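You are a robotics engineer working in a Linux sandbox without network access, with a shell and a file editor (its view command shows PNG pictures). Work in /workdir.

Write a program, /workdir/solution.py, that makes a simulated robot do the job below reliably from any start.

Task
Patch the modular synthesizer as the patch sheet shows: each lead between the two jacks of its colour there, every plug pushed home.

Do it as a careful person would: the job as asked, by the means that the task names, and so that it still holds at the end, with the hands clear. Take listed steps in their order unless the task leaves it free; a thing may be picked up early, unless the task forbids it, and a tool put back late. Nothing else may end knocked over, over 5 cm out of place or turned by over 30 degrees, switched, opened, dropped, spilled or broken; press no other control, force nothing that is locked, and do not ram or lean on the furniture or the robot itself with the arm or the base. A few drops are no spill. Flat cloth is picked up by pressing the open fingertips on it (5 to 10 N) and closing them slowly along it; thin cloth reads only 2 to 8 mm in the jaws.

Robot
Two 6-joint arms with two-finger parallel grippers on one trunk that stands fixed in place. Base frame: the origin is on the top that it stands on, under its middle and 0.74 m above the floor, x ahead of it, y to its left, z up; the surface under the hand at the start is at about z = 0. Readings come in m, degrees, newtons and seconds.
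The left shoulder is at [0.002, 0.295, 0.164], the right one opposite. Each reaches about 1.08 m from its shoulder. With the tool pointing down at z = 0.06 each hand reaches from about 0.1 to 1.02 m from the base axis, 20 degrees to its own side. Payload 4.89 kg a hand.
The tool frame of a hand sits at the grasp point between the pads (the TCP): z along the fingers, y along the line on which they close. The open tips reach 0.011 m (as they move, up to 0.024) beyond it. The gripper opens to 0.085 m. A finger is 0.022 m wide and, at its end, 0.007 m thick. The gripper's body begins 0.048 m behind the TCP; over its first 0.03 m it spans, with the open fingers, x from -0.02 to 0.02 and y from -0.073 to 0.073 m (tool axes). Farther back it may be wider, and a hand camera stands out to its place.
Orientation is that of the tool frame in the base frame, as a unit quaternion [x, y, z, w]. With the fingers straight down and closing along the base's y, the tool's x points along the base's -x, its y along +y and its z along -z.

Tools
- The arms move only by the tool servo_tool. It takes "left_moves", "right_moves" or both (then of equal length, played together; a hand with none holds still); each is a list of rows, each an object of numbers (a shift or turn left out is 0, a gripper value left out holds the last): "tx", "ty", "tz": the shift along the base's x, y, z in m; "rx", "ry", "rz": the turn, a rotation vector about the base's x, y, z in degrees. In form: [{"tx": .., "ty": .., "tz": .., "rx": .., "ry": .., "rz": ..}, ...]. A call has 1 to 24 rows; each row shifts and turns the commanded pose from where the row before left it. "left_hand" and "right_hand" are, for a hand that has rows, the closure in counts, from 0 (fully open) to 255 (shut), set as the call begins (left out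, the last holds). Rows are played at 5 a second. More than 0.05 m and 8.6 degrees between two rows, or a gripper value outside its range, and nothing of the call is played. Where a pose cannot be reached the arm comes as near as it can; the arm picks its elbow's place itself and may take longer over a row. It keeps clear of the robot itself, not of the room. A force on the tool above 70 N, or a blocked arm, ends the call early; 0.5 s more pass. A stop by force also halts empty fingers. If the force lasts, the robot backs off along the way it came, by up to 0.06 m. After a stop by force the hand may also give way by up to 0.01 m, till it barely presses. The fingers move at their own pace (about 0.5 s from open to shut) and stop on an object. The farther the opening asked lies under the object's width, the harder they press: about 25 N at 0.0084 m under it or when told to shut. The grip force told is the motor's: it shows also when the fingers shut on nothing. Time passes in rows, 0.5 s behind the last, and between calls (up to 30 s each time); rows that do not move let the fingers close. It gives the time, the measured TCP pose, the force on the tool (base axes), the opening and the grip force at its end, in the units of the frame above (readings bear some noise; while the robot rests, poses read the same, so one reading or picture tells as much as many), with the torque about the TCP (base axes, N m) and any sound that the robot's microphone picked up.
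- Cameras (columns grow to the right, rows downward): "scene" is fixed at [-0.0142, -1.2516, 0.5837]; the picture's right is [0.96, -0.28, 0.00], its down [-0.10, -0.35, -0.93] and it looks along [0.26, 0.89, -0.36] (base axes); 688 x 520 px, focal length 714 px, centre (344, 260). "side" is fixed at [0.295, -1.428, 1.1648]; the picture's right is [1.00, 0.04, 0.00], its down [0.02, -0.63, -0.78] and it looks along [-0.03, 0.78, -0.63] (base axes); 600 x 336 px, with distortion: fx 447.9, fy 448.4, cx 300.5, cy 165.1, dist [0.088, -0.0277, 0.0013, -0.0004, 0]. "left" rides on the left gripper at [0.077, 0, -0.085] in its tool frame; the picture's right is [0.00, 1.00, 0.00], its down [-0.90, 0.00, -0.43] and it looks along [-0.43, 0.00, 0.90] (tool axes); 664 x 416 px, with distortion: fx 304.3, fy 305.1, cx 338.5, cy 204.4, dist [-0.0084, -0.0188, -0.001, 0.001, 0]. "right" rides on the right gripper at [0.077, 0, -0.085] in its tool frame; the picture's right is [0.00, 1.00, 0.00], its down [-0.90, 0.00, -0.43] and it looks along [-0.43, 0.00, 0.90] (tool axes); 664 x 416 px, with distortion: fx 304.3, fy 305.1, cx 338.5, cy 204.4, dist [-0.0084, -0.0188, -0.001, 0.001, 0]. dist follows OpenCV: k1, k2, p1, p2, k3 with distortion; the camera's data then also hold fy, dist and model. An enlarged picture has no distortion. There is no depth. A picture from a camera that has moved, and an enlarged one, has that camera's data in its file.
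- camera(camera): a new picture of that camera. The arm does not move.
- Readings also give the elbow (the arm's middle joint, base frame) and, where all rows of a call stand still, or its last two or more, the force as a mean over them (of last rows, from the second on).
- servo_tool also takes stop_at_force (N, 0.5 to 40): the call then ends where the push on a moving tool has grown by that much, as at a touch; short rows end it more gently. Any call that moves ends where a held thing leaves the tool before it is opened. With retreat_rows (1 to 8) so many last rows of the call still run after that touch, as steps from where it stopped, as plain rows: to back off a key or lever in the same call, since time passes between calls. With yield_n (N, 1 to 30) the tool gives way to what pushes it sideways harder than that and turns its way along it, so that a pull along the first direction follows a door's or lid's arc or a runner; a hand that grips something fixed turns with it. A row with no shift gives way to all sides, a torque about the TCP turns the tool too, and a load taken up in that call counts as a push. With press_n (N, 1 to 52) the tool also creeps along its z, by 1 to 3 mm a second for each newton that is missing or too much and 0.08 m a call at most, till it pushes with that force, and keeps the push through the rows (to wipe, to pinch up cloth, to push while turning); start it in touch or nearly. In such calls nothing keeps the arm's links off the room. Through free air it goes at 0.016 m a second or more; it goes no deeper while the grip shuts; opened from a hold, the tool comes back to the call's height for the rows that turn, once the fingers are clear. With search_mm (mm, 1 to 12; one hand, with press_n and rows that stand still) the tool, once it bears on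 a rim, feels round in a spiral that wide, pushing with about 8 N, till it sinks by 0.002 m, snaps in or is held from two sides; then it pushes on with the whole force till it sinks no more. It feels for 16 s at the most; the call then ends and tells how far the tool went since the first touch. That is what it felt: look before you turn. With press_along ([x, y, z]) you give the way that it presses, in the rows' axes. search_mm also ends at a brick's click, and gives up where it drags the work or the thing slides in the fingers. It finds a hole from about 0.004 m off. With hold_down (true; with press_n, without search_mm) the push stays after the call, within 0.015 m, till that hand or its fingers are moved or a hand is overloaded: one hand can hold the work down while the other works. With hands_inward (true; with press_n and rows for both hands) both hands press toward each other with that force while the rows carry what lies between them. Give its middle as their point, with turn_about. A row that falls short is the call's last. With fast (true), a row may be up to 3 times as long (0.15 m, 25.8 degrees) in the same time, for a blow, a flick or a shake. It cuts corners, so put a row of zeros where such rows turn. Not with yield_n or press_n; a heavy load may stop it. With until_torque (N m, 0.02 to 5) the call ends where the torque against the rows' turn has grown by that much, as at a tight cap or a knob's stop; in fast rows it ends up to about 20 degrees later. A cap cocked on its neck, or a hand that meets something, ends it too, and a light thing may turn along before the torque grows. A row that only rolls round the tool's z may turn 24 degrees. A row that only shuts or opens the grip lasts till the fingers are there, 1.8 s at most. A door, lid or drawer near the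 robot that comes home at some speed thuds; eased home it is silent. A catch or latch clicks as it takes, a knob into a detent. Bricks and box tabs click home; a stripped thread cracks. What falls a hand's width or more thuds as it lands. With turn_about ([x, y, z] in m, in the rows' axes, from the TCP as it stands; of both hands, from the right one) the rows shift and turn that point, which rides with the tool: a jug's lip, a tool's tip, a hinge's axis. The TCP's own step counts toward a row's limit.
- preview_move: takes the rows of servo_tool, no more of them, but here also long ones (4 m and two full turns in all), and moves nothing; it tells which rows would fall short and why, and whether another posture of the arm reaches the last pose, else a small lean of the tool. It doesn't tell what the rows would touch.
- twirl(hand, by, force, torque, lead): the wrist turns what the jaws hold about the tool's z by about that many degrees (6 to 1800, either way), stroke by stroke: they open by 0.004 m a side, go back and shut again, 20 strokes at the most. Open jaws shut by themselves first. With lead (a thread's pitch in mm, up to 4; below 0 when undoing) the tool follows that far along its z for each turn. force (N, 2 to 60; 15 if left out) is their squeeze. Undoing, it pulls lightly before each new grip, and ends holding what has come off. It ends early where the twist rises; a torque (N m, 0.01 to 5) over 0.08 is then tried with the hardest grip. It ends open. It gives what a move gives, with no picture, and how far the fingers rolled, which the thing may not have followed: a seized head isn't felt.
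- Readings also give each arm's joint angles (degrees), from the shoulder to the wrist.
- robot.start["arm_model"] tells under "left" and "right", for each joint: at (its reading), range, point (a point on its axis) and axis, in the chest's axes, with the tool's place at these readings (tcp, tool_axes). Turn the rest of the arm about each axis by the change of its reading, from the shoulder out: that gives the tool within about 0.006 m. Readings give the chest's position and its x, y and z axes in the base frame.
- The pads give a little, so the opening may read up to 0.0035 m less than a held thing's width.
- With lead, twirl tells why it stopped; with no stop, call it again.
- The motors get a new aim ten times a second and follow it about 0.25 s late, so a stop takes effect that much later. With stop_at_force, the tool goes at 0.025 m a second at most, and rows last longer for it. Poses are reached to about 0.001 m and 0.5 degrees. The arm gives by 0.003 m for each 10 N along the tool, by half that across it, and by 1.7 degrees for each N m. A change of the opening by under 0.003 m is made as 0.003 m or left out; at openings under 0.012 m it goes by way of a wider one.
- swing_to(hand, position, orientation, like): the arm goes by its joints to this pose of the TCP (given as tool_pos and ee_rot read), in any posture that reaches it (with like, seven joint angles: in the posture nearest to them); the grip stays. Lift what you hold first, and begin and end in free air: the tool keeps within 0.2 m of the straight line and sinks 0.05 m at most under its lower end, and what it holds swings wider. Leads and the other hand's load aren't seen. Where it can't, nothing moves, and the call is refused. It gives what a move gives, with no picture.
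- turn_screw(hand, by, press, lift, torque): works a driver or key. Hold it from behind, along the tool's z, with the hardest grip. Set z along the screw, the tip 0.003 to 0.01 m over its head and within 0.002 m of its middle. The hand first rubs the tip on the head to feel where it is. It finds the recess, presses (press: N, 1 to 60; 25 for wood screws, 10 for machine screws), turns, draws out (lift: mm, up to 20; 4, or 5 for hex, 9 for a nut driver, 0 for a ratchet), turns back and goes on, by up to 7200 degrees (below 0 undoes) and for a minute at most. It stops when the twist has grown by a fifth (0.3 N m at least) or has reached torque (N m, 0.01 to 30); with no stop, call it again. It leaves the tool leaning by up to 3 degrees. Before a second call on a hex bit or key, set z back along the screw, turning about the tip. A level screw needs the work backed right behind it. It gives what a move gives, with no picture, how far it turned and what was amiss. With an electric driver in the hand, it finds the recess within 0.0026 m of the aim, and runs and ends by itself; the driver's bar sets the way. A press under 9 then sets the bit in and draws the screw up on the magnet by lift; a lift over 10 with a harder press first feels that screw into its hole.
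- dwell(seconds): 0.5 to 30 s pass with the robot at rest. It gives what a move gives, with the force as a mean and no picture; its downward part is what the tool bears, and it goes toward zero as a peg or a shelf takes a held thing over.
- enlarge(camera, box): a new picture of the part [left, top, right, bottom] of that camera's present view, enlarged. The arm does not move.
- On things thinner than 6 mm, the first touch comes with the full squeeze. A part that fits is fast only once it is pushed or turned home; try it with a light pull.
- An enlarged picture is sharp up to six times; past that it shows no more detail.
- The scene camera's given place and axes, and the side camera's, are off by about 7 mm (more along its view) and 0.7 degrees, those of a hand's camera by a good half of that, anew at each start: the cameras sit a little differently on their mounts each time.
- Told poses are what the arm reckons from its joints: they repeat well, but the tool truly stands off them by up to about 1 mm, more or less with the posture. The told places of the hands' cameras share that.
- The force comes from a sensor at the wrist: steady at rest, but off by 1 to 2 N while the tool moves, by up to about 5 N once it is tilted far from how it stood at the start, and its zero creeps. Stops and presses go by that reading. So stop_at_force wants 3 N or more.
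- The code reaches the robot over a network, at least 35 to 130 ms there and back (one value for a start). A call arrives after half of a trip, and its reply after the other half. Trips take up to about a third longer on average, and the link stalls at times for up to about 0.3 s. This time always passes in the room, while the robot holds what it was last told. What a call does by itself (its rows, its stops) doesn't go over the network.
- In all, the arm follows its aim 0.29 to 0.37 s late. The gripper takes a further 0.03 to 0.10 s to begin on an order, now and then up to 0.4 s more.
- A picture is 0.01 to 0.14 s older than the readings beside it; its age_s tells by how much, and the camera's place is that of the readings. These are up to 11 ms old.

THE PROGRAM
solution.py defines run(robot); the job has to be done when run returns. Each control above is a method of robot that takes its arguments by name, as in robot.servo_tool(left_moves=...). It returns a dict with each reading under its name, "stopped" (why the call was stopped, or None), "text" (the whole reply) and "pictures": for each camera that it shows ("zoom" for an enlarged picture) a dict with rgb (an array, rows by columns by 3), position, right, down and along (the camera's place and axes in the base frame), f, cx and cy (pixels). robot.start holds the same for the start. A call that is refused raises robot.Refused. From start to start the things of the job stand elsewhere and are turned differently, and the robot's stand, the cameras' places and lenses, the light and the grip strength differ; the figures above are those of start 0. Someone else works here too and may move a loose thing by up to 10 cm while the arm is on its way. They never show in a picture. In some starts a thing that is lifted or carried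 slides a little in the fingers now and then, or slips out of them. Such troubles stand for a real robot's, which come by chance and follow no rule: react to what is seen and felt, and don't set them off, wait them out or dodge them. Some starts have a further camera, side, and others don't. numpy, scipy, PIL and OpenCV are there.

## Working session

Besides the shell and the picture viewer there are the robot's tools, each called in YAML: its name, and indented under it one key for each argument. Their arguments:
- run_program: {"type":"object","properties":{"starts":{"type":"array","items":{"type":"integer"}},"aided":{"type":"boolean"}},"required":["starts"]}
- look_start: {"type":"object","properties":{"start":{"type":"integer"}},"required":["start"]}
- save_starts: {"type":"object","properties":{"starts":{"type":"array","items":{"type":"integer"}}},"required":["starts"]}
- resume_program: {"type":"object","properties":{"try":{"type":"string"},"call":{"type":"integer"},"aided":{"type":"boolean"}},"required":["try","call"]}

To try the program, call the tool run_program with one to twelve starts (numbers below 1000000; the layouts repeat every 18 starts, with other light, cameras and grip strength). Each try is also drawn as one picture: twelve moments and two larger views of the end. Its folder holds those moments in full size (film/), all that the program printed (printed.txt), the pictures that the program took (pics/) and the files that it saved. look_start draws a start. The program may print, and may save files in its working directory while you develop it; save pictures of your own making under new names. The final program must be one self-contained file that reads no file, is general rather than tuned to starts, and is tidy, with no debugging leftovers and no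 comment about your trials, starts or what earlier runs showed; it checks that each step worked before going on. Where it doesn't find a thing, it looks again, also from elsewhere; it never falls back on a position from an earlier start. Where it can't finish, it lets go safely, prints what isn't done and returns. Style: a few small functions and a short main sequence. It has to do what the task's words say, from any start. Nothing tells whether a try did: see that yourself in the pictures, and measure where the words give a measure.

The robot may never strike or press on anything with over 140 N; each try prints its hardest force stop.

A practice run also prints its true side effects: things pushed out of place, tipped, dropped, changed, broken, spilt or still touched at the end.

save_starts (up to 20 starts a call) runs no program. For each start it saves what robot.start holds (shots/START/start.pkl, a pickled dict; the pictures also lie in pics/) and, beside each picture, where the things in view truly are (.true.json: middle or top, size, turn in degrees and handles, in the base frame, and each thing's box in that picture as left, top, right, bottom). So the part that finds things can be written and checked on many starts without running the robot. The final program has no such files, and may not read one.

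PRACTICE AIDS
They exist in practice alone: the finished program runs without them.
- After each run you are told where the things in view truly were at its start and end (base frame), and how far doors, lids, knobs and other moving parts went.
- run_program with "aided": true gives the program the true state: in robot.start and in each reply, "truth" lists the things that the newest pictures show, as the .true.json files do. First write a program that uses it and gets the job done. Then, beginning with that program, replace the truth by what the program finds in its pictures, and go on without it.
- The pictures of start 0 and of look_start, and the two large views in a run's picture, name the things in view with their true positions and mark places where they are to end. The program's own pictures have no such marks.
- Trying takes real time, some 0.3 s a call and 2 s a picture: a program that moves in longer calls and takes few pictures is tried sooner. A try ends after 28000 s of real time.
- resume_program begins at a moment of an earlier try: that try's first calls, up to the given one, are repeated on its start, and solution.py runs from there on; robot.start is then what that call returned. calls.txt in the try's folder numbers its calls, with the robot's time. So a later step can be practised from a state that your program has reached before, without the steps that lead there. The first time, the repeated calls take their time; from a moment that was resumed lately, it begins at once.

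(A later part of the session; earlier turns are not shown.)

```bash
cd /workdir && cat src/60_work.py
```

```text
# ---------------------------------------------------------------- a lead from the desk

def desk_views(arms, room):
    """Pictures of one part of the desk after another, each with its arm and the places that it shows."""
    yield from list(room.desk_views)
    room.desk_views.clear()
    parts = [(0.17, 0.24), (0.44, 0.28), (0.17, -0.22), (0.44, -0.26), (0.2, 0.0), (0.3, 0.5), (0.3, -0.45)]
    for x_off, (x, u) in itertools.product((0.0, 0.07), parts):
        target = np.array([x + x_off, room.panel.middle[1] - u, RADIUS])
        places = lattice(target - (0.17, 0.22, 0), target + (0.17, 0.22, 0), 0.0015)
        for arm in sorted(arms, key=lambda arm: -arm.side * target[1]):
            view = arm.look((0.6 * target[0] + 0.12, target[1], 0.42), target, corners(places), 0.0)
            if view:
                room.desk_views.append((view, arm, places[~room.hides(view.eye, places)]))
                yield room.desk_views[-1]
                break


def rough_places(arms, room, colour):
    """Places that look like a plug of this colour, each with the arm that saw it."""
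    for view, arm, places in desk_views(arms, room):
        for plug in find_plugs([view], colour, places, pointing([0], 10), 0.0002, 0.5)[:3]:
            yield plug.face - BARREL / 2 * plug.axis, arm


def lying_plugs(arm, colour, near):
    """The plugs of this colour around a place, seen from three sides.

    The freest comes first; of two, the one that will leave the cord's bend away from this hand.
    """
    places = lattice((*(near[:2] - 0.06), 0.0055), (*(near[:2] + 0.06), 0.095), 0.0025)
    views = []
    for heading in np.radians([180, 60, -60, 120, -120, 0, 150, -150]):
        view = len(views) < 3 and arm.look(near + 0.08 * level(heading) + 0.29 * UP, near,
                                           corners(places[places[:, 2] < 0.04]))
        views += [view] if view else []
    plugs = find_plugs(views, colour, places, pointing([-45, -30, -15, 0, 15, 30, 45], 12)) if len(views) > 1 else []
    return sorted(plugs, key=lambda plug: (round(min(clutter(view, plug) for view in views) / 0.04),
                                           -arm.side * sum(cross(plug.axis, p.face - plug.face)[2] for p in plugs)))


def from_above(plug, lean, way):
    """Poses that lead down to a lying plug and end across its barrel, just above what it lies on."""
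    closing = unit(cross(plug.axis, UP))
    axes = frame(turn(closing, lean) @ cross(plug.axis, closing), way * closing)
    lowest = max((np.array([-PAD_HALF, 0, PAD_TIP]), np.array([PAD_HALF, 0, PAD_TIP])),
                 key=lambda corner: -(axes @ corner)[2]) if lean else PAD_TIP * UP
    grasp = plug.face - 0.015 * plug.axis - (0.0035 + 0.00004 * abs(lean)) * UP - axes @ lowest, axes
    return [shifted(drawn_back(grasp, 0.04), 0.14 * UP), drawn_back(grasp, 0.04), grasp]


def plan_pick(arms, plugs):
    """An arm, a plug, poses and an opening that will do, if possible with the cord away from the camera."""
    for way, lean, plug, opening in itertools.product((1, -1), (0, 15, -15, 30, -30), plugs, (0.024, 0.018)):
        poses = from_above(plug, lean, way)
        for arm in sorted(arms, key=lambda arm: -arm.side * plug.face[1]):
            if arm.can_follow(poses + [shifted(poses[-1], 0.2 * UP)], opening, other=arm_rods(-arm.side, PARKED, 0.0)):
                return arm, plug, poses, opening
    return None


def still_there(arm, colour, plug):
    """Whether the plug is seen where it lay, or else is hidden from here."""
    middle = plug.face - BARREL / 2 * plug.axis
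    places = lattice(middle - (0.012, 0.012, 0), middle + (0.012, 0.012, 0), 0.001)
    view = arm.view(corners(places) * 2.5 - 1.5 * middle)
    again = find_plugs([view], colour, places, plug.axis[None], np.array([0.003, 0.003, 0.0001]), 0.5)
    sight = np.linspace(view.eye, [plug.face + 0.004 * UP, middle + 0.004 * UP], 40).reshape(-1, 3)
    return solid_gap(sight, 0.005, arm.room.hard) < 0 or any(length(p.face - plug.face) < 0.006 for p in again)


def pick_up(arms, room, colour):
    """Finds the lead and lifts it by one of its plugs."""
    plans = (plan_pick(arms, lying_plugs(arm, colour, near)) for near, arm in rough_places(arms, room, colour))
    plan = next(filter(None, plans), None)
    if plan is None:
        raise Trouble(f"no {colour} plug is seen where it can be taken")
    arm, plug, (above, near, grasp), opening = plan
    arm.other.park()
    arm.travel(inverse(arm.side, above), opening)
    arm.go(near, pace=0.7)
    if not still_there(arm, colour, plug):
        raise Trouble(f"the {colour} plug no longer lies where it did")
    arm.go(drawn_back(grasp, 0.014))
    arm.creep(grasp, 7)
    arm.grip()
    if not 0.006 < arm.opening < 0.0135:
        arm.open(opening)
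        raise Trouble(f"the {colour} plug was not caught")


# ---------------------------------------------------------------- from hand to hand

HIGH, HANG, LOW = 0.44, 0.225, 0.16


def outward(arm, degrees=50):
    """The heading toward the arm's own side, that many degrees round from straight ahead."""
    return np.radians(degrees) * arm.side


def station(room, height):
    """Where leads are handed over: between the arms, in front of the synthesizer."""
    x, y, _ = room.panel.middle
    return np.array([np.clip(x - 0.1, 0.2, 0.25), 0.3 * y, height])


def station_pose(arm, height, aside):
    return holding(arm.held or BY_BARREL, station(arm.room, height) + aside * arm.side * Y, outward(arm))


def check_hold(arm, colour, least=-0.005, most=0.008):
    """Sees how far the plug has slid between the fingers; returns whether it can be set in as it is."""
    held, arm.held = arm.held, None
    if held and 0.009 < arm.opening < 0.013:
        plug = in_room(arm.pose, held)
        view = arm.view([plug.face + 0.022 * plug.axis, plug.face - 0.026 * plug.axis])
        slide = slide_of(view, colour, plug)
        if slide is not None and least < (held.face - BY_BARREL.face) @ SLANT + slide < most:
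            arm.held = Plug(held.face + slide * held.axis, held.axis)
            arm.tip = (pin_tip(view, in_room(arm.pose, arm.held)) - arm.pose[0]) @ arm.pose[1]
    return arm.held is not None


def hanging_plug(arm, colour, near, reach, distance, turns):
    """The plug that hangs within reach of a place, seen from that distance and those sides; or None."""
    places = lattice(near - reach, near + reach + (0, 0, 0.02), 0.003)
    opening, views = min(2 * reach, 0.08), []
    for degrees in turns:
        heading = outward(arm, degrees)
        joints = arm.posture(holding(BY_BARREL, near + distance * level(heading), heading), opening, True)
        if joints is not None and len(views) < 2:
            arm.travel(joints, opening)
            views.append(arm.view([near - (reach + 0.005) * UP, near + (reach + 0.035) * UP]))
    plugs = find_plugs(views, colour, places, pointing([-90, -80, -68, -55], 12)) if len(views) == 2 else []
    return plugs[0] if plugs else None


def find_hanging(arm, colour):
    """The plug that hangs from the other hand, raised to a good height if it hangs low."""
    for rise in (0.0, -0.04, 0.06, 0.0):
        near = station(arm.room, HIGH - HANG + rise) - 0.01 * X
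        plug = hanging_plug(arm, colour, near, 0.09, 0.13, (30, 65, 45, 80, 15))
        if plug:
            before = arm.other.pose[0]
            if plug.face[2] < HIGH - HANG - 0.04:
                arm.other.lift(before[2] + HIGH - HANG - 0.02 - plug.face[2])
            return Plug(plug.face + arm.other.pose[0] - before, plug.axis)
    raise Trouble(f"the {colour} plug is not seen hanging")


def catch(arm, colour, plug, degrees):
    """Closes the hand on a hanging plug, coming from that side; returns whether it sits well."""
    heading = outward(arm, degrees)
    plug = hanging_plug(arm, colour, plug.face, 0.02, 0.05, degrees + np.array([22, -20, 10, -35, 0, 35]))
    grasp = plug and holding(BY_BARREL, plug.face, heading, plug.axis)
    if not plug or not arm.can_follow([arm.pose, shifted(grasp, 0.04 * level(heading)), grasp], 0.04):
        return False
    arm.go(shifted(grasp, 0.04 * level(heading)), grasp, pace=0.4)
    taken = in_hand(arm.pose, plug)
    arm.grip()
    arm.held = Plug(taken.face * (1, 0, 1), unit(taken.axis * (1, 0, 1)))
    if not check_hold(arm, colour, -0.002, 0.003):
        arm.open(0.04)
        arm.go(shifted(grasp, 0.06 * level(heading)), pace=0.3)
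    return arm.holds


def take_hanging(arm, colour):
    """Takes the hanging plug; where the bend of its cord is in the hand's way, from another side."""
    sides = [95, 70, 50, 30, 120, 10] if arm.other.held else [50, 30, 95, 10, 70, 120]
    for _ in range(3):
        plug = find_hanging(arm, colour)
        sides = [degrees for degrees in sides
                 if arm.posture(holding(BY_BARREL, plug.face, outward(arm, degrees), plug.axis), 0.05) is not None]
        if not sides:
            break
        if catch(arm, colour, plug, sides[0]):
            return
        sides.sort(key=lambda degrees, tried=sides[0]: (degrees == tried, abs(degrees - tried) < 35))
    raise Trouble(f"the hanging {colour} plug was not caught well")


def both_free(paths):
    """Whether the two arms can go through their poses together."""
    legs = {arm: list(zip([arm.pose] + poses, poses)) for arm, poses in paths.items()}
    for leg, share in itertools.product(range(min(map(len, legs.values()))), np.linspace(1, 0.1, 10)):
        joints = {arm: inverse(arm.side, part_way(*legs[arm][leg], share)) for arm in paths}
        if any(posture is None for posture in joints.values()) or any(
                arm.gap(joints[arm], 0.012, other=arm_rods(-arm.side, joints[arm.other], 0.012)) < 0 for arm in paths):
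            return False
    return True


def pass_on(giver):
    """Lets the plug in this hand hang from the other hand."""
    keeper, middle = giver.other, HIGH - HANG / 2
    direct = {keeper: [station_pose(keeper, middle, 0.06), station_pose(keeper, HIGH, 0.04)],
              giver: [station_pose(giver, middle, 0.06), station_pose(giver, HIGH - 0.2, 0.04)]}
    detours = ({arm: [station_pose(arm, LOW + high, aside), *poses] for arm, poses in direct.items()}
               for high, aside in itertools.product((0.04, 0.08), (0.07, 0.1)))
    paths = next(filter(both_free, itertools.chain([direct], detours)), None)
    if paths is None:
        raise Trouble("the two arms have no free way")
    glide(paths, 0.6)
    giver.open(0.04)
    giver.go(shifted(giver.pose, 0.12 * level(outward(giver))))


def hand_over(arms, colour):
    """Lets a plug hang that is not yet held pin down, and takes it so."""
    if all(arm.holds for arm in arms):
        for arm in arms:
            arm.lift(LOW + 0.03)
        pass_on(next(arm for arm in arms if not arm.held))
    holder = next(arm for arm in arms if arm.holds)
    holder.lift(HIGH + 0.01)
    holder.travel(holder.posture(station_pose(holder, HIGH, 0.04), 0.012))
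    take_hanging(holder.other, colour)
    check_hold(holder, colour)


# ---------------------------------------------------------------- into the jacks

HOVER, BEHIND = 0.11, 0.007

# Work goes from left to right, so the hands come from the front and from the right, where no leads are yet.
HEADINGS = {1: (180, 195, 165, 150, 210, 135, 120, 105, 90, 75, 60, 45, 30, 15),
            -1: (105, 120, 90, 135, 75, 150, 60, 165, 180, 195, 45, 210, 30, 15)}


def has_room(arm, jack, heading, held, **which):
    """Whether the hand can set a plug into this jack from that heading, push it home and leave."""
    place = arm.room.jack(jack)
    hover, set_in = (holding(held, place + rise * UP, heading) for rise in (HOVER, 0.001))
    behind = holding(held, place - BEHIND * level(heading) + PIN * UP, heading)
    over, home = (holding(BY_SHOULDER, place + rise * UP, heading) for rise in (0.007, 0.0))
    return (arm.can_follow([behind, set_in, behind, hover], 0.011, but=jack, **which)
            and arm.can_follow([over, set_in, drawn_back(set_in, 0.05)], 0.018, but=jack, **which)
            and arm.can_follow([over, home, drawn_back(home, 0.05)], 0.018, but=jack, **which))


def headings(arm, jack, held=BY_BARREL, cords=(True, False), **which):
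    """The headings that leave the hand room at this jack; first those that keep it off the cords, too."""
    for clear, degrees in itertools.product(cords, HEADINGS[arm.side]):
        if has_room(arm, jack, outward(arm, degrees), held, cords=clear, **which):
            yield outward(arm, degrees)


def can_serve(arm, jack):
    return next(headings(arm, jack, cords=[True], other=arm_rods(-arm.side, PARKED, 0.0)), None) is not None


def waiting_poses(arm, jack):
    """Where a hand may hold one plug of a lead while the other hand works at this jack."""
    place = np.r_[arm.room.jack(jack)[:2], LOW]
    for degrees, aside, ahead in itertools.product((75, 50, 100, 125, 30), (0.13, 0.16, 0.09), (0.09, 0.11, 0.05)):
        pose = holding(arm.held or BY_BARREL, place - ahead * X + aside * arm.side * Y, outward(arm, degrees))
        joints = inverse(arm.side, pose)
        if joints is not None:
            yield pose, arm_rods(arm.side, joints, 0.012)


def approach(first, jack):
    """Takes one hand over its jack, and the other along to where it can wait."""
    second, place = first.other, first.room.jack(jack)
    for arm in (first, second):
        arm.lift(LOW + 0.03)
    for heading in headings(first, jack, first.held, other=arm_rods(second.side, PARKED, 0.0)):
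        for wait, rods in waiting_poses(second, jack):
            paths = {first: [station_pose(first, LOW + 0.04, 0.07), holding(first.held, place + HOVER * UP, heading)],
                     second: [station_pose(second, LOW + 0.04, 0.07), wait]}
            if both_free(paths) and has_room(first, jack, heading, first.held, other=rods):
                return glide(paths, 0.6)
    raise Trouble(f"the hands have no room at jack {jack}")


def take_aim(arm, jack, heading):
    """Stands the pin on the panel just behind the jack and looks; returns the pose that has it on the hole."""
    place = arm.room.jack(jack)
    behind = holding(arm.held, place - BEHIND * level(heading) + PIN * UP, heading)
    arm.go(shifted(behind, 0.005 * UP), pace=0.3)
    if not arm.creep(shifted(behind, -0.006 * UP), 4):
        return None
    arm.bear(-UP * np.clip(arm.pose[0][2] - behind[0][2] + 0.0025, 0.0015, 0.005))
    view, pose = arm.view([place + 0.016 * level(heading), place + 0.02 * UP]), arm.pose
    arm.ease()
    seen = find_jack(view, arm.room, jack)
    if seen is None or pose[0][2] > behind[0][2] + 0.0015:
        return None
    return shifted(pose, seen - view.on_level(pose[0] + pose[1] @ arm.tip, place[2]))


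def sink(arm, top):
    """Pushes the pin down for as long as it goes in; returns how far the tool is below that height."""
    for _ in range(4):
        arm.creep(shifted(arm.pose, (top - 0.011 - arm.pose[0][2]) * UP), 8)
        depth = top - arm.pose[0][2]
        if not 0.0014 < depth < 0.0075:
            break
    return depth


def feel_in(arm, aim, heading):
    """Tries the pin at the aim and around it; returns whether it went in."""
    for along, across in ((0, 0), (1.5, 0), (-1.5, 0), (0, 1.2), (0, -1.2), (3, 0), (-3, 0), (4.5, 0)):
        over = shifted(aim, (along * level(heading) + across * level(heading + np.pi / 2) + 2 * UP) / 1000)
        arm.go(shifted(arm.pose, (over[0] - arm.pose[0])[2] * UP), over, pace=0.2)
        if sink(arm, aim[0][2]) > 0.005:
            return True
    return False


def push_shoulder(arm, home, heading, proud):
    """Shuts the fingers over a plug's shoulder and pushes, rocking a tilted pin free; returns whether it is home.

    A plug that is not known to be proud also counts as home when its shoulder is felt low enough.
    """
    arm.open(0.0)
    if not 0.004 < arm.opening < 0.0095:
        return False
    arm.bear(home[0] - 0.004 * UP - arm.pose[0])
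    done = arm.heard("snap") or not proud and arm.pose[0][2] < home[0][2] + 0.002
    for along, across in ((2, 0), (2, 0), (-4, 0), (-2, 0), (-2, 0), (4, 1.5), (0, -3)):
        if not done:
            arm.bear((along * level(heading) + across * level(heading + np.pi / 2)) / 1000)
            done = arm.heard("snap")
    arm.ease()
    return done


def push_home(arm, jack, aim, heading):
    """Pushes a plug that is set in down by its barrel, and by its shoulder if it slips; then leaves it."""
    arm.bear((aim[0] - arm.pose[0])[2] * UP - (PIN + 0.006) * UP)
    arm.ease()
    arm.open(0.018)
    done = arm.heard("snap")
    if not done:
        place, aside = arm.room.jack(jack), level(heading + np.pi / 2)
        home = holding(BY_SHOULDER, place + aside * ((arm.pose[0] - place) @ aside), heading)
        over = shifted(home, 0.009 * UP)
        arm.go(shifted(arm.pose, (over[0] - arm.pose[0])[2] * UP), over, pace=0.2)
        done = push_shoulder(arm, home, heading, True)
    if done:
        arm.room.home.add(jack)
    arm.leave()


def plug_in(arm, jack, colour):
    """Sets the held plug into a jack, if need be from more than one side, and pushes it home."""
    place, tried = arm.room.jack(jack), []
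    arm.heard("snap")
    for _ in range(3):
        arm.lift(holding(arm.held, place + HOVER * UP, 0.0)[0][2])
        free = [heading for heading in headings(arm, jack, arm.held)
                if arm.can_follow([arm.pose, holding(arm.held, place + HOVER * UP, heading)], 0.011)]
        if not free:
            break
        heading = min(free[:4], key=lambda heading: sum(abs(heading - last) < 0.4 for last in tried))
        tried.append(heading)
        arm.go(holding(arm.held, place + HOVER * UP, heading))
        if not check_hold(arm, colour):
            break
        aim = take_aim(arm, jack, heading)
        if aim and feel_in(arm, aim, heading):
            arm.room.note(jack, colour)
            return push_home(arm, jack, aim, heading)
    arm.held = None
    raise Trouble(f"the {colour} plug did not go into jack {jack}")


def reach_plug(arms, jack, held, rise):
    """Sets the open fingers of a free hand about a plug that stands so proud; returns the arm and its heading."""
    place = arms[0].room.jack(jack)
    free = sorted((arm for arm in arms if not arm.holds), key=lambda arm: -arm.side * place[1])
    for clear, arm in itertools.product((True, False), free):
        other = arm.other
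        other.lift(LOW + 0.03)
        waits = waiting_poses(other, jack) if other.holds else [(None, arm_rods(other.side, PARKED, 0.0))]
        for wait, rods in waits:
            if wait and not other.can_follow([other.pose, wait], 0.012):
                continue
            for heading in headings(arm, jack, cords=[clear], other=rods):
                grasp = holding(held, place + rise * UP, heading)
                poses = [shifted(drawn_back(grasp, 0.05), 0.1 * UP), drawn_back(grasp, 0.05), grasp]
                if arm.can_follow(poses, 0.018, but=jack, other=rods):
                    other.go(wait) if wait else other.park()
                    arm.travel(inverse(arm.side, poses[0]), 0.018)
                    arm.go(poses[1], pace=0.3)
                    arm.creep(grasp, 8)
                    return arm, heading
    raise Trouble(f"no hand has room at the plug in jack {jack}")


def unplug(arms, room, jack):
    """Pulls a plug out again, to begin anew with its lead."""
    arm, _ = reach_plug(arms, jack, BY_BARREL, 0.003)
    colour = room.plugged[jack]
    arm.grip()
    if not 0.009 < arm.opening < 0.013:
        arm.open(0.018)
        raise Trouble(f"the plug in jack {jack} was not caught")
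    arm.creep(shifted(arm.pose, 0.02 * UP), 25)
    if not arm.holds:
        raise Trouble(f"the plug in jack {jack} did not come out")
    arm.heard("pop")
    room.note(jack, None)
    arm.held = BY_BARREL
    check_hold(arm, colour)


def push_again(arms, room, jack):
    arm, heading = reach_plug(arms, jack, BY_SHOULDER, 0.009)
    arm.heard("snap")
    if not push_shoulder(arm, holding(BY_SHOULDER, room.jack(jack), heading), heading, False):
        raise Trouble(f"the plug in jack {jack} does not go home")
    room.home.add(jack)
    arm.leave()


# ---------------------------------------------------------------- the whole job

def panel_views(arms, room):
    """Two pictures of the jacks from each arm, each with the panel as it is seen there."""
    target = room.panel.at((0, -0.022))
    for arm in arms:
        eyes = ((-0.16, -0.16, 0.19), (0, -0.18, 0.2), (-0.07, -0.16, 0.23), (-0.2, -0.09, 0.21), (0.04, -0.12, 0.25),
                (0, -0.1, 0.28))
        views = (arm.look(room.panel.at((u * arm.side, v)) + high * UP, target,
                          outline(room.panel.moved(target), (0.15, 0.04))) for u, v, high in eyes)
        for view in itertools.islice(filter(None, views), 2):
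            score, seen = match_panel(view, [room.panel], 0.315, 0.14, 0.001)
            yield view, seen if score > 0.35 else room.panel


def examine(arms, room, witnesses):
    """Notes the plugs that are out of their jacks, and those that so many pictures show proud and none home."""
    views = list(panel_views(arms, room))
    for jack, colour in room.plugged.items():
        slides = [slide_of(view, colour, Plug(seen.at(JACKS[jack]), -UP)) for view, seen in views]
        rises = [-slide for slide in slides if slide is not None and slide < 0.003]
        holes = sum(find_hole(view, seen.at(JACKS[jack]), 0.0015) is not None for view, seen in views)
        if holes > len(rises):
            room.note(jack, None)
        elif len(rises) >= witnesses and min(rises) > 0.0025:
            room.home.discard(jack)


def turns(arms, jacks):
    """Each arm with its jack, in the order of work: the front row first."""
    return sorted(zip(arms, jacks), key=lambda pair: pair[1])


def next_step(arms, room, colour, jacks):
    """Does what brings a lead one step nearer to being patched, whatever its state."""
    standing = [jack for jack in jacks if jack in room.plugged]
    ready = [arm for arm in arms if arm.held]
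    if len(standing) == 2:
        for jack in set(jacks) - room.home:
            push_again(arms, room, jack)
    elif standing and ready:
        plug_in(ready[0], sum(jacks) - standing[0], colour)
    elif standing:
        unplug(arms, room, standing[0])
    elif len(ready) == 2:
        approach(*turns(arms, jacks)[0])
        plug_in(*turns(arms, jacks)[0], colour)
    elif any(arm.holds for arm in arms):
        hand_over(arms, colour)
    else:
        pick_up(arms, room, colour)
    if not any(arm.holds for arm in arms) and any([arm.heard("pop") for arm in arms]):
        examine(arms, room, 1)


def lay_down(arm):
    """Lowers the held lead onto the desk at the arm's own side, and lets go of it."""
    arm.lift(HIGH + 0.01)
    for x, y, degrees in itertools.product((0.2, 0.3, 0.14), (0.26, 0.33), (90, 45, 135)):
        place = np.array([x, arm.room.panel.middle[1] + y * arm.side, 0.0])
        above, low = (holding(BY_BARREL, place + by, outward(arm, degrees)) for by in (0.4 * UP, 0.022 * UP + 0.1 * X))
        if arm.can_follow([above, low, drawn_back(low, 0.06)], 0.024):
            arm.travel(inverse(arm.side, above))
            arm.go(shifted(low, 0.02 * UP))
            arm.creep(low, 5)
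            return arm.open(0.024)
    raise Trouble("there is no free place on the desk")


def attempt(step, *arguments):
    """Does a step; returns whether it worked, and tells what went wrong if not."""
    try:
        step(*arguments)
    except Trouble as trouble:
        print(f"Trouble: {trouble}.")
        return False
    return True


def clear_hands(arms, room, jacks):
    """Lets go of a lead safely and parks the arms."""
    for arm in sorted(arms, key=lambda arm: arm.holds):
        if arm.holds and not arm.other.holds and not any(jack in room.plugged for jack in jacks):
            attempt(lay_down, arm)
        if arm.holds:
            attempt(arm.open, 0.024)
        attempt(arm.leave)


def patch_lead(arms, room, colour, jacks):
    """Works at one lead until it is patched or too much has gone wrong."""
    troubles = 0
    for _ in range(20):
        if room.home.issuperset(jacks) or troubles > 3:
            break
        if not attempt(next_step, arms, room, colour, jacks):
            troubles += 1
            for arm in arms:
                if not arm.holds:
                    attempt(arm.leave)
    clear_hands(arms, room, jacks)


def good_order(arms, room, patch):
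    """The leads in an order that leaves the hands room at every jack, from left to right if that will do."""
    colours = sorted(patch, key=lambda colour: JACKS[patch[colour][1], 0])
    before = room.plugged

    @functools.lru_cache(maxsize=None)
    def order_after(done):
        if len(done) == len(colours):
            return []
        for colour in (colour for colour in colours if colour not in done):
            room.plugged, fits = {jack: other for other in done for jack in patch[other]}, True
            for arm, jack in turns(arms, patch[colour]):
                fits = fits and can_serve(arm, jack)
                room.plugged[jack] = colour
            rest = order_after(done | {colour}) if fits else None
            if rest is not None:
                return [colour] + rest
        return None

    order = order_after(frozenset()) or colours
    room.plugged = before
    return order
```

```bash
cd /workdir && cat src/70_run.py src/dev.py tmp/dry.py
```

```text
def run(robot):
    arms, room = wake(robot)
    try:
        patch = survey(arms, room)
    except Trouble as trouble:
        return print(f"Nothing is patched: {trouble}.")
    left = good_order(arms, room, patch)
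    for _ in range(3):
        for colour in left:
            patch_lead(arms, room, colour, patch[colour])
        attempt(examine, arms, room, 2)
        left = [colour for colour in good_order(arms, room, patch) if not room.home.issuperset(patch[colour])]
        if not left:
            break
    clear_hands(arms, room, [])
    print(f"Not patched: {', '.join(left)}." if left else "All leads are patched.")


# ================= dev only
import pickle, time, inspect
np.set_printoptions(precision=4, suppress=True, linewidth=200)
LOG = []
STATE = {}
LAST = {}
class Spy:
    def __init__(self, robot):
        self._r = robot; self.n = 0; self.Refused = robot.Refused; self.start = robot.start; LAST['robot'] = self
    def __getattr__(self, name):
        f = getattr(self._r, name)
        def call(**kw):
            self.n += 1
            r = f(**kw)
            LAST['truth'] = r.get('truth'); LAST['n'] = self.n; LAST['t'] = r.get('time_s', LAST.get('t'))
            extra = [l for l in r['text'].splitlines() if l.startswith('heard') or 'went since' in l]
            where = '/'.join([f.function for f in inspect.stack(0)[2:9] if f.function not in ('wrapped', 'glide', 'go', 'creep', '<lambda>')][:3])
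            if r.get('stopped') and 'stop_at_force' not in kw or extra and extra != ['heard: snap']: say('  EVENT', where, (r.get('stopped') or '')[:150], extra)
            elif extra: say('  snap', where)
            elif name == 'servo_tool' and 'stop_at_force' not in kw and max(length(r[s + '_ft_force']) for s in ('left', 'right')) > 7 and 'bear' not in where: say('  force', where, r['left_ft_force'], r['right_ft_force'])
            return r
        return call
TRACE = open('trace.txt', 'w')
def say(*a):
    line = ' '.join([f"[{LAST.get('n')} t{LAST.get('t')} p{len(LOG)}]", *map(str, a)]).replace('np.float64', '').replace('np.int64', '').replace('array', '')
    TRACE.write(line + '\n'); TRACE.flush()
def snap(tag, cams=('scene',), half=0.25):
    robot, room = LAST['robot'], LAST.get('room')
    if room is None or room.panel is None: return
    for cam in cams:
        if cam not in robot.start['pictures']: continue
        v = View(robot.start['pictures'][cam], np.zeros(6), np.zeros(2)); c = room.panel.at((0.0, -0.05)) + 0.14 * UP
        px = v.project(c); r = half * v.scale(c); h, w = v.rgb.shape[:2]
        box = [int(x) for x in (max(px[0] - r * 1.3, 0), max(px[1] - r, 0), min(px[0] + r * 1.3, w), min(px[1] + r, h))]
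        z = robot.enlarge(camera=cam, box=box)['pictures']['zoom']
        LOG.append(dict(tag=tag, cam=cam, pic={k: x for k, x in z.items() if k != 'rgb'}, png=cv2.imencode('.jpg', cv2.resize(z['rgb'], (664, 416)))[1], truth=LAST.get('truth')))
def _wrap():
    plain = Arm.view
    def view(self, around=None):
        v = plain(self, around); LAST['room'] = self.room
        tag = '/'.join([f.function for f in inspect.stack(0)[1:6] if f.function not in ('look', 'wrapped', '<lambda>', '<genexpr>')][:2])
        ok, jpg = cv2.imencode('.jpg', v.rgb, [cv2.IMWRITE_JPEG_QUALITY, 97, cv2.IMWRITE_JPEG_SAMPLING_FACTOR, cv2.IMWRITE_JPEG_SAMPLING_FACTOR_444])
        LOG.append(dict(tag=tag, cam=self.name, pic={k: x for k, x in v.picture.items() if k != 'rgb'}, png=jpg, mount=self.mount.copy(), white=self.white.copy(),
                        tool=self.pose, opening=self.opening, held=self.held and tuple(self.held), plugged=dict(self.room.plugged), truth=LAST.get('truth'), n=LAST.get('n'), t=LAST.get('t')))
        v.index = len(LOG) - 1
        return v
    Arm.view = view
    fp = find_plugs
    def find(views, colour, places, directions, *a, **k):
        r = fp(views, colour, places, directions, *a, **k)
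        masks = [v.mask(colour, places.mean(0)) for v in views]
        sc = [float(likeness(views, masks, p.face[None], p.axis[None])[0]) for p in r]
        STATE.setdefault('finds', []).append(dict(views=[v.index for v in views], colour=colour, low=places.min(0), high=places.max(0), places=places if len(places) < 2000 else None, directions=directions, a=a, k=k, plugs=[tuple(p) for p in r], caller=inspect.stack(0)[1].function))
        out = []
        for p, s in zip(r, sc):
            tr = [t['centre'] for t in (LOG[views[-1].index]['truth'] or []) if t['name'] == colour + ' plug']
            c = p.face - 0.0105 * p.axis
            err = min((np.array(t) - c for t in tr), key=length) * 1000 if tr else None
            out.append(f"{s:.2f} {p.face} {np.round(p.axis, 2)}" + (f" err {np.round(err, 1)}" if tr else ''))
        say(' find', inspect.stack(0)[1].function, colour, out)
        return r
    globals()['find_plugs'] = find
    def trace(name, after=None):
        f = globals().get(name)
        if f is None: return
        def wrapped(*a, **k):
            try:
                r = f(*a, **k)
            except Trouble as e:
                if not hasattr(e, 'told'):
                    e.told = True; say(name, 'TROUBLE', e); snap('trouble', ('scene', 'side'))
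                raise
            if after is not False: say(name, *(after(r, *a) if after else ()))
            return r
        globals()[name] = wrapped
    def hold(r, arm, c, *a):
        h = arm.held
        tr = [np.array(t['centre']) for t in (LOG[-1]['truth'] or []) if t['name'] == c + ' plug']
        tr = [np.round((in_hand(arm.pose, Plug(t, UP)).face - (h or BY_BARREL).face + 0.0105 * SLANT) @ frame(SLANT, Y) * 1000, 1) for t in tr if length(t - arm.pose[0]) < 0.06]
        return arm.name, r, round(arm.opening, 4), h and (np.round((h.face - BY_BARREL.face) @ SLANT * 1000, 1)), 'true-held(n,y,a)', tr
    trace('check_hold', hold)
    trace('plan_pick', lambda r, arms, plugs: (r and (r[0].name, r[1].face, np.round(r[2][-1][1].T @ r[1].axis, 2), r[3], 'chir', np.sign(r[0].side * sum(cross(r[1].axis, p.face - r[1].face)[2] for p in plugs))),))
    for name in ('pick_up', 'approach', 'pass_on', 'unplug', 'push_again', 'lay_down', 'plug_in'): trace(name)
    trace('attempt', False); trace('next_step', False); trace('still_there', lambda r, *a: (r,))
    trace('catch', lambda r, arm, c, p, d: (arm.name, c, d, 'ok' if r else 'MISS'))
    trace('feel_in', lambda r, arm, aim, h: (arm.name, round(np.degrees(h) * arm.side), 'ok' if r else 'MISS'))
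    trace('find_hole', False)
    fh = find_hole
    def hole(v, p, reach):
        r = fh(v, p, reach)
        if reach > 0.003: say('find_hole', 'MISS' if r is None else np.round((r - p) * 1000, 1))
        return r
    globals()['find_hole'] = hole
    trace('find_jack', lambda r, v, room, j: ('MISS' if r is None else np.round((r - room.jack(j)) * 1000, 1),))
    trace('take_aim', lambda r, arm, jack, h: (jack, round(np.degrees(h) * arm.side), 'MISS' if r is None else np.round(np.array([level(h), level(h + np.pi / 2), UP]) @ (in_room(r, arm.held).face - arm.room.jack(jack) - PIN * UP) * 1000, 1),))
    trace('sink', lambda r, *a: (round(r * 1000, 1),))
    def heights(room):
        robot, found = LAST['robot'], {}
        v = View(robot.start['pictures']['scene'], np.zeros(6), np.zeros(2)); c = room.panel.at((0.0, -0.02)) + 0.02 * UP
        px = v.project(c); r = 0.075 * v.scale(c)
        robot.enlarge(camera='scene', box=[int(x) for x in (px[0] - r * 1.3, px[1] - r, px[0] + r * 1.3, px[1] + r)])
        for t in LAST.get('truth') or []:
            if t['name'].endswith(' plug'):
                d = np.linalg.norm(room.panel.at(JACKS)[:, :2] - t['centre'][:2], axis=1)
                if d.min() < 0.01 and t['centre'][2] < 0.08: found[int(d.argmin())] = round(t['centre'][2] * 1000)
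        return 'z', {j: z for j, z in found.items() if z != 59}, 'unseen', [int(j) for j in room.plugged if j not in found]
    trace('push_home', lambda r, arm, jack, *a: (jack, 'ok' if jack in arm.room.home else 'MISS', *heights(arm.room)))
    trace('push_shoulder', lambda r, *a: ('ok' if r else 'MISS',))
    be = Arm.bear
    def bear(self, shift):
        be(self, shift); who = inspect.stack(0)[1].function
        if who != 'ease':
            h = unit(-self.pose[1][:, 2] * (1, 1, 0)); B = np.array([h, cross(UP, h), UP])
            say(' bear', who, np.round(B @ shift * 1000, 1), 'strain', np.round(B @ self.strain * 1000, 1), 'F', np.round(B @ self.force, 1), 'w', self.opening)
    Arm.bear = bear
    trace('survey', lambda r, arms, room: (r, room.panel.middle, room.sheet.middle)); trace('good_order', lambda r, *a: (r,))
    pv = panel_views
    def views(arms, room):
        LAST['views'] = list(pv(arms, room)); return LAST['views']
    globals()['panel_views'] = views
    ex = examine
    def exam(arms, room, *a):
        before, home = dict(room.plugged), set(room.home)
        ex(arms, room, *a)
        f = lambda s: '-' if s is None else f"{-s * 1000:.1f}"
        say('examine', 'same' if (before, home) == (room.plugged, room.home) else f'CHANGED {set(before) - set(room.plugged)} {home ^ room.home}',
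            *[f"{j}:" + ','.join(f(slide_of(v, c, Plug(s.at(JACKS[j]), -UP))) + ('o' if fh(v, s.at(JACKS[j]), 0.0015) is not None else '') for v, s in LAST['views']) for j, c in before.items()])
    globals()['examine'] = exam
    cr = Arm.creep
    def creep(self, pose, force):
        r = cr(self, pose, force)
        if inspect.stack(0)[1].function in ('push_home', 'pick_up', 'unplug', 'reach_plug'): say(' creep', self.name, r, 'rest mm', np.round((self.pose[0] - pose[0]) * 1000, 1), 'F', self.force, 'w', self.opening)
        return r
    Arm.creep = creep
    pl = patch_lead
    def lead(arms, room, *a):
        pl(arms, room, *a); attempt(examine, arms, room, 9)
    globals()['patch_lead'] = lead
    main = run
    def whole(robot):
        t = time.process_time()
        try: main(Spy(robot))
        finally: dump(LAST.get('room')); print('cpu', round(time.process_time() - t))
    globals()['run'] = whole
_wrap()
def plane_dict(p):
    return None if p is None else (p.middle, p.right, p.up)
def dump(room=None):
    if room is not None: STATE.update(panel=plane_dict(room.panel), sheet=plane_dict(room.sheet))
    pickle.dump(dict(log=LOG, **STATE), open('log.pkl', 'wb'))
"""kinematic dry run of the whole logic"""
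import sys,inspect,time,pickle,glob,json; sys.path.insert(0,'/workdir/tmp')
from off import *
PATCH={'red':[0,12],'yellow':[1,16],'orange':[6,19],'purple':[15,7],'blue':[2,14],'green':[4,18]}
T=[0]; NOTES=[]
def caller(k=2): return [f.function for f in inspect.stack(0)[k:k+4]]
def play(rows,**o):
    for arm,moves in rows.items():
        p=arm.pose
        for r in moves:
            p=(p[0]+r[:3],Rotation.from_rotvec(r[3:],degrees=True).as_matrix()@p[1])
        j=inverse(arm.side,p)
        if j is None: raise Trouble('unreachable in '+str(caller()))
        op=arm.opening
        if arm.name+'_hand' in o:
            c=o[arm.name+'_hand']; op=(253-c)/2850 if c<255 else (0.0109 if 'grip' in caller() else 0.007 if 'push_home' in caller() else 0)
        put(arm,j,op); arm.pose=p
        T[0]+=len(moves)*0.2+0.5
M.play=play
def creep(self,pose,force):
    c=caller()
    if 'take_aim' in c: pose=shifted(pose,0.006*UP)
    if 'sink' in c: pose=shifted(pose,0.002*UP)
    play({self:[change(self.pose,pose)]}); return True
Arm.creep=creep
def bear(self,shift):
    if caller()[0]=='push_home': play({self:[np.r_[0,0,-0.005,0,0,0]]}); self.sounds.append('heard: snap')
Arm.bear=bear
M.find_jack=lambda v,room,j:room.jack(j)
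class V:
    def __init__(s,arm): s.eye=arm.pose[0]+arm.pose[1]@EYE
    def on_level(s,p,h): return np.r_[p[:2],h]
Arm.view=lambda self,around=None: V(self)
M.slide_of=lambda v,c,p:0.0
M.pin_tip=lambda v,p:p.face+PIN*p.axis
M.find_hole=lambda v,p,r:p if r>0.002 else None
M.clutter=lambda v,p:0
M.still_there=lambda *a:True
M.match_panel=lambda v,pl,*a:(1,pl[0])
ROOM=[None]; LYING={}
def find_plugs(views,colour,places,directions,*a):
    c=caller()
    if 'hanging_plug' in c:
        h=next(a for a in ROOM[0] if a.holds)
        return [Plug(station(h.room,0.222)+(0.0,0,0),unit([0.2,0,-1]))] if h.held else [Plug(station(h.room,0.18)+(-0.03,-0.01*h.side,0),-UP)]
    return [p for p in LYING[colour] if np.all(p.face[:2]>places.min(0)[:2]) and np.all(p.face[:2]<places.max(0)[:2])]
M.find_plugs=find_plugs
def setup(px,py):
    arms,room=fake(px,py); ROOM[0]=arms
    for a in arms: a.sounds=[]; a.strain=np.zeros(3)
    for i,c in enumerate(PATCH):
        s=1 if c in('red','orange') else -1
        LYING[c]=[Plug(np.array([0.24+0.04*i+d,py+s*0.23,0.0055]),unit([-0.3,-s,0])) for d in (0,0.04)]
    return arms,room
lv=Arm.leave
def leave(self):
    p=self.pose; g=self.park; first=[]
    self.park=lambda:(first.append(self.pose),g())
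    try: lv(self)
    finally:
        del self.park
        if first and 'push_home' in caller(): NOTES.append(f"{length((p[0]-first[0][0])[:2]):.2f}^{first[-1][0][2]:.2f}")
Arm.leave=leave
ph=M.push_home
def push(arm,jack,place,h): NOTES.append(f"{jack}@{round(np.degrees(h)*arm.side)}"); ph(arm,jack,place,h)
M.push_home=push
if __name__=='__main__':
  for px in map(float,sys.argv[1:]):
    for py in (-0.1,-0.05,0.05):
        t=time.time(); T[0]=0; NOTES.clear()
        arms,room=setup(px,py)
        order=good_order(arms,room,PATCH); print(px,py,order,round(time.time()-t))
        for c in order: patch_lead(arms,room,c,PATCH[c])
        print('  ',*NOTES[::2],[n for n in NOTES[1::2] if n!='0.09^0.35']); print('   home',len(room.home),'views',len(list(panel_views(arms,room))),'T',round(T[0]),'cpu',round(time.time()-t))
        bad=[]
        for j in list(room.plugged):
            for a in arms: put(a,PARKED)
            try: reach_plug(arms,j,BY_SHOULDER,0.009); [put(a,PARKED) for a in arms]; reach_plug(arms,j,BY_BARREL,0.003)
            except Trouble as e: bad.append((j,str(e)[:22]))
        print('   unreachable',bad,flush=True)
```

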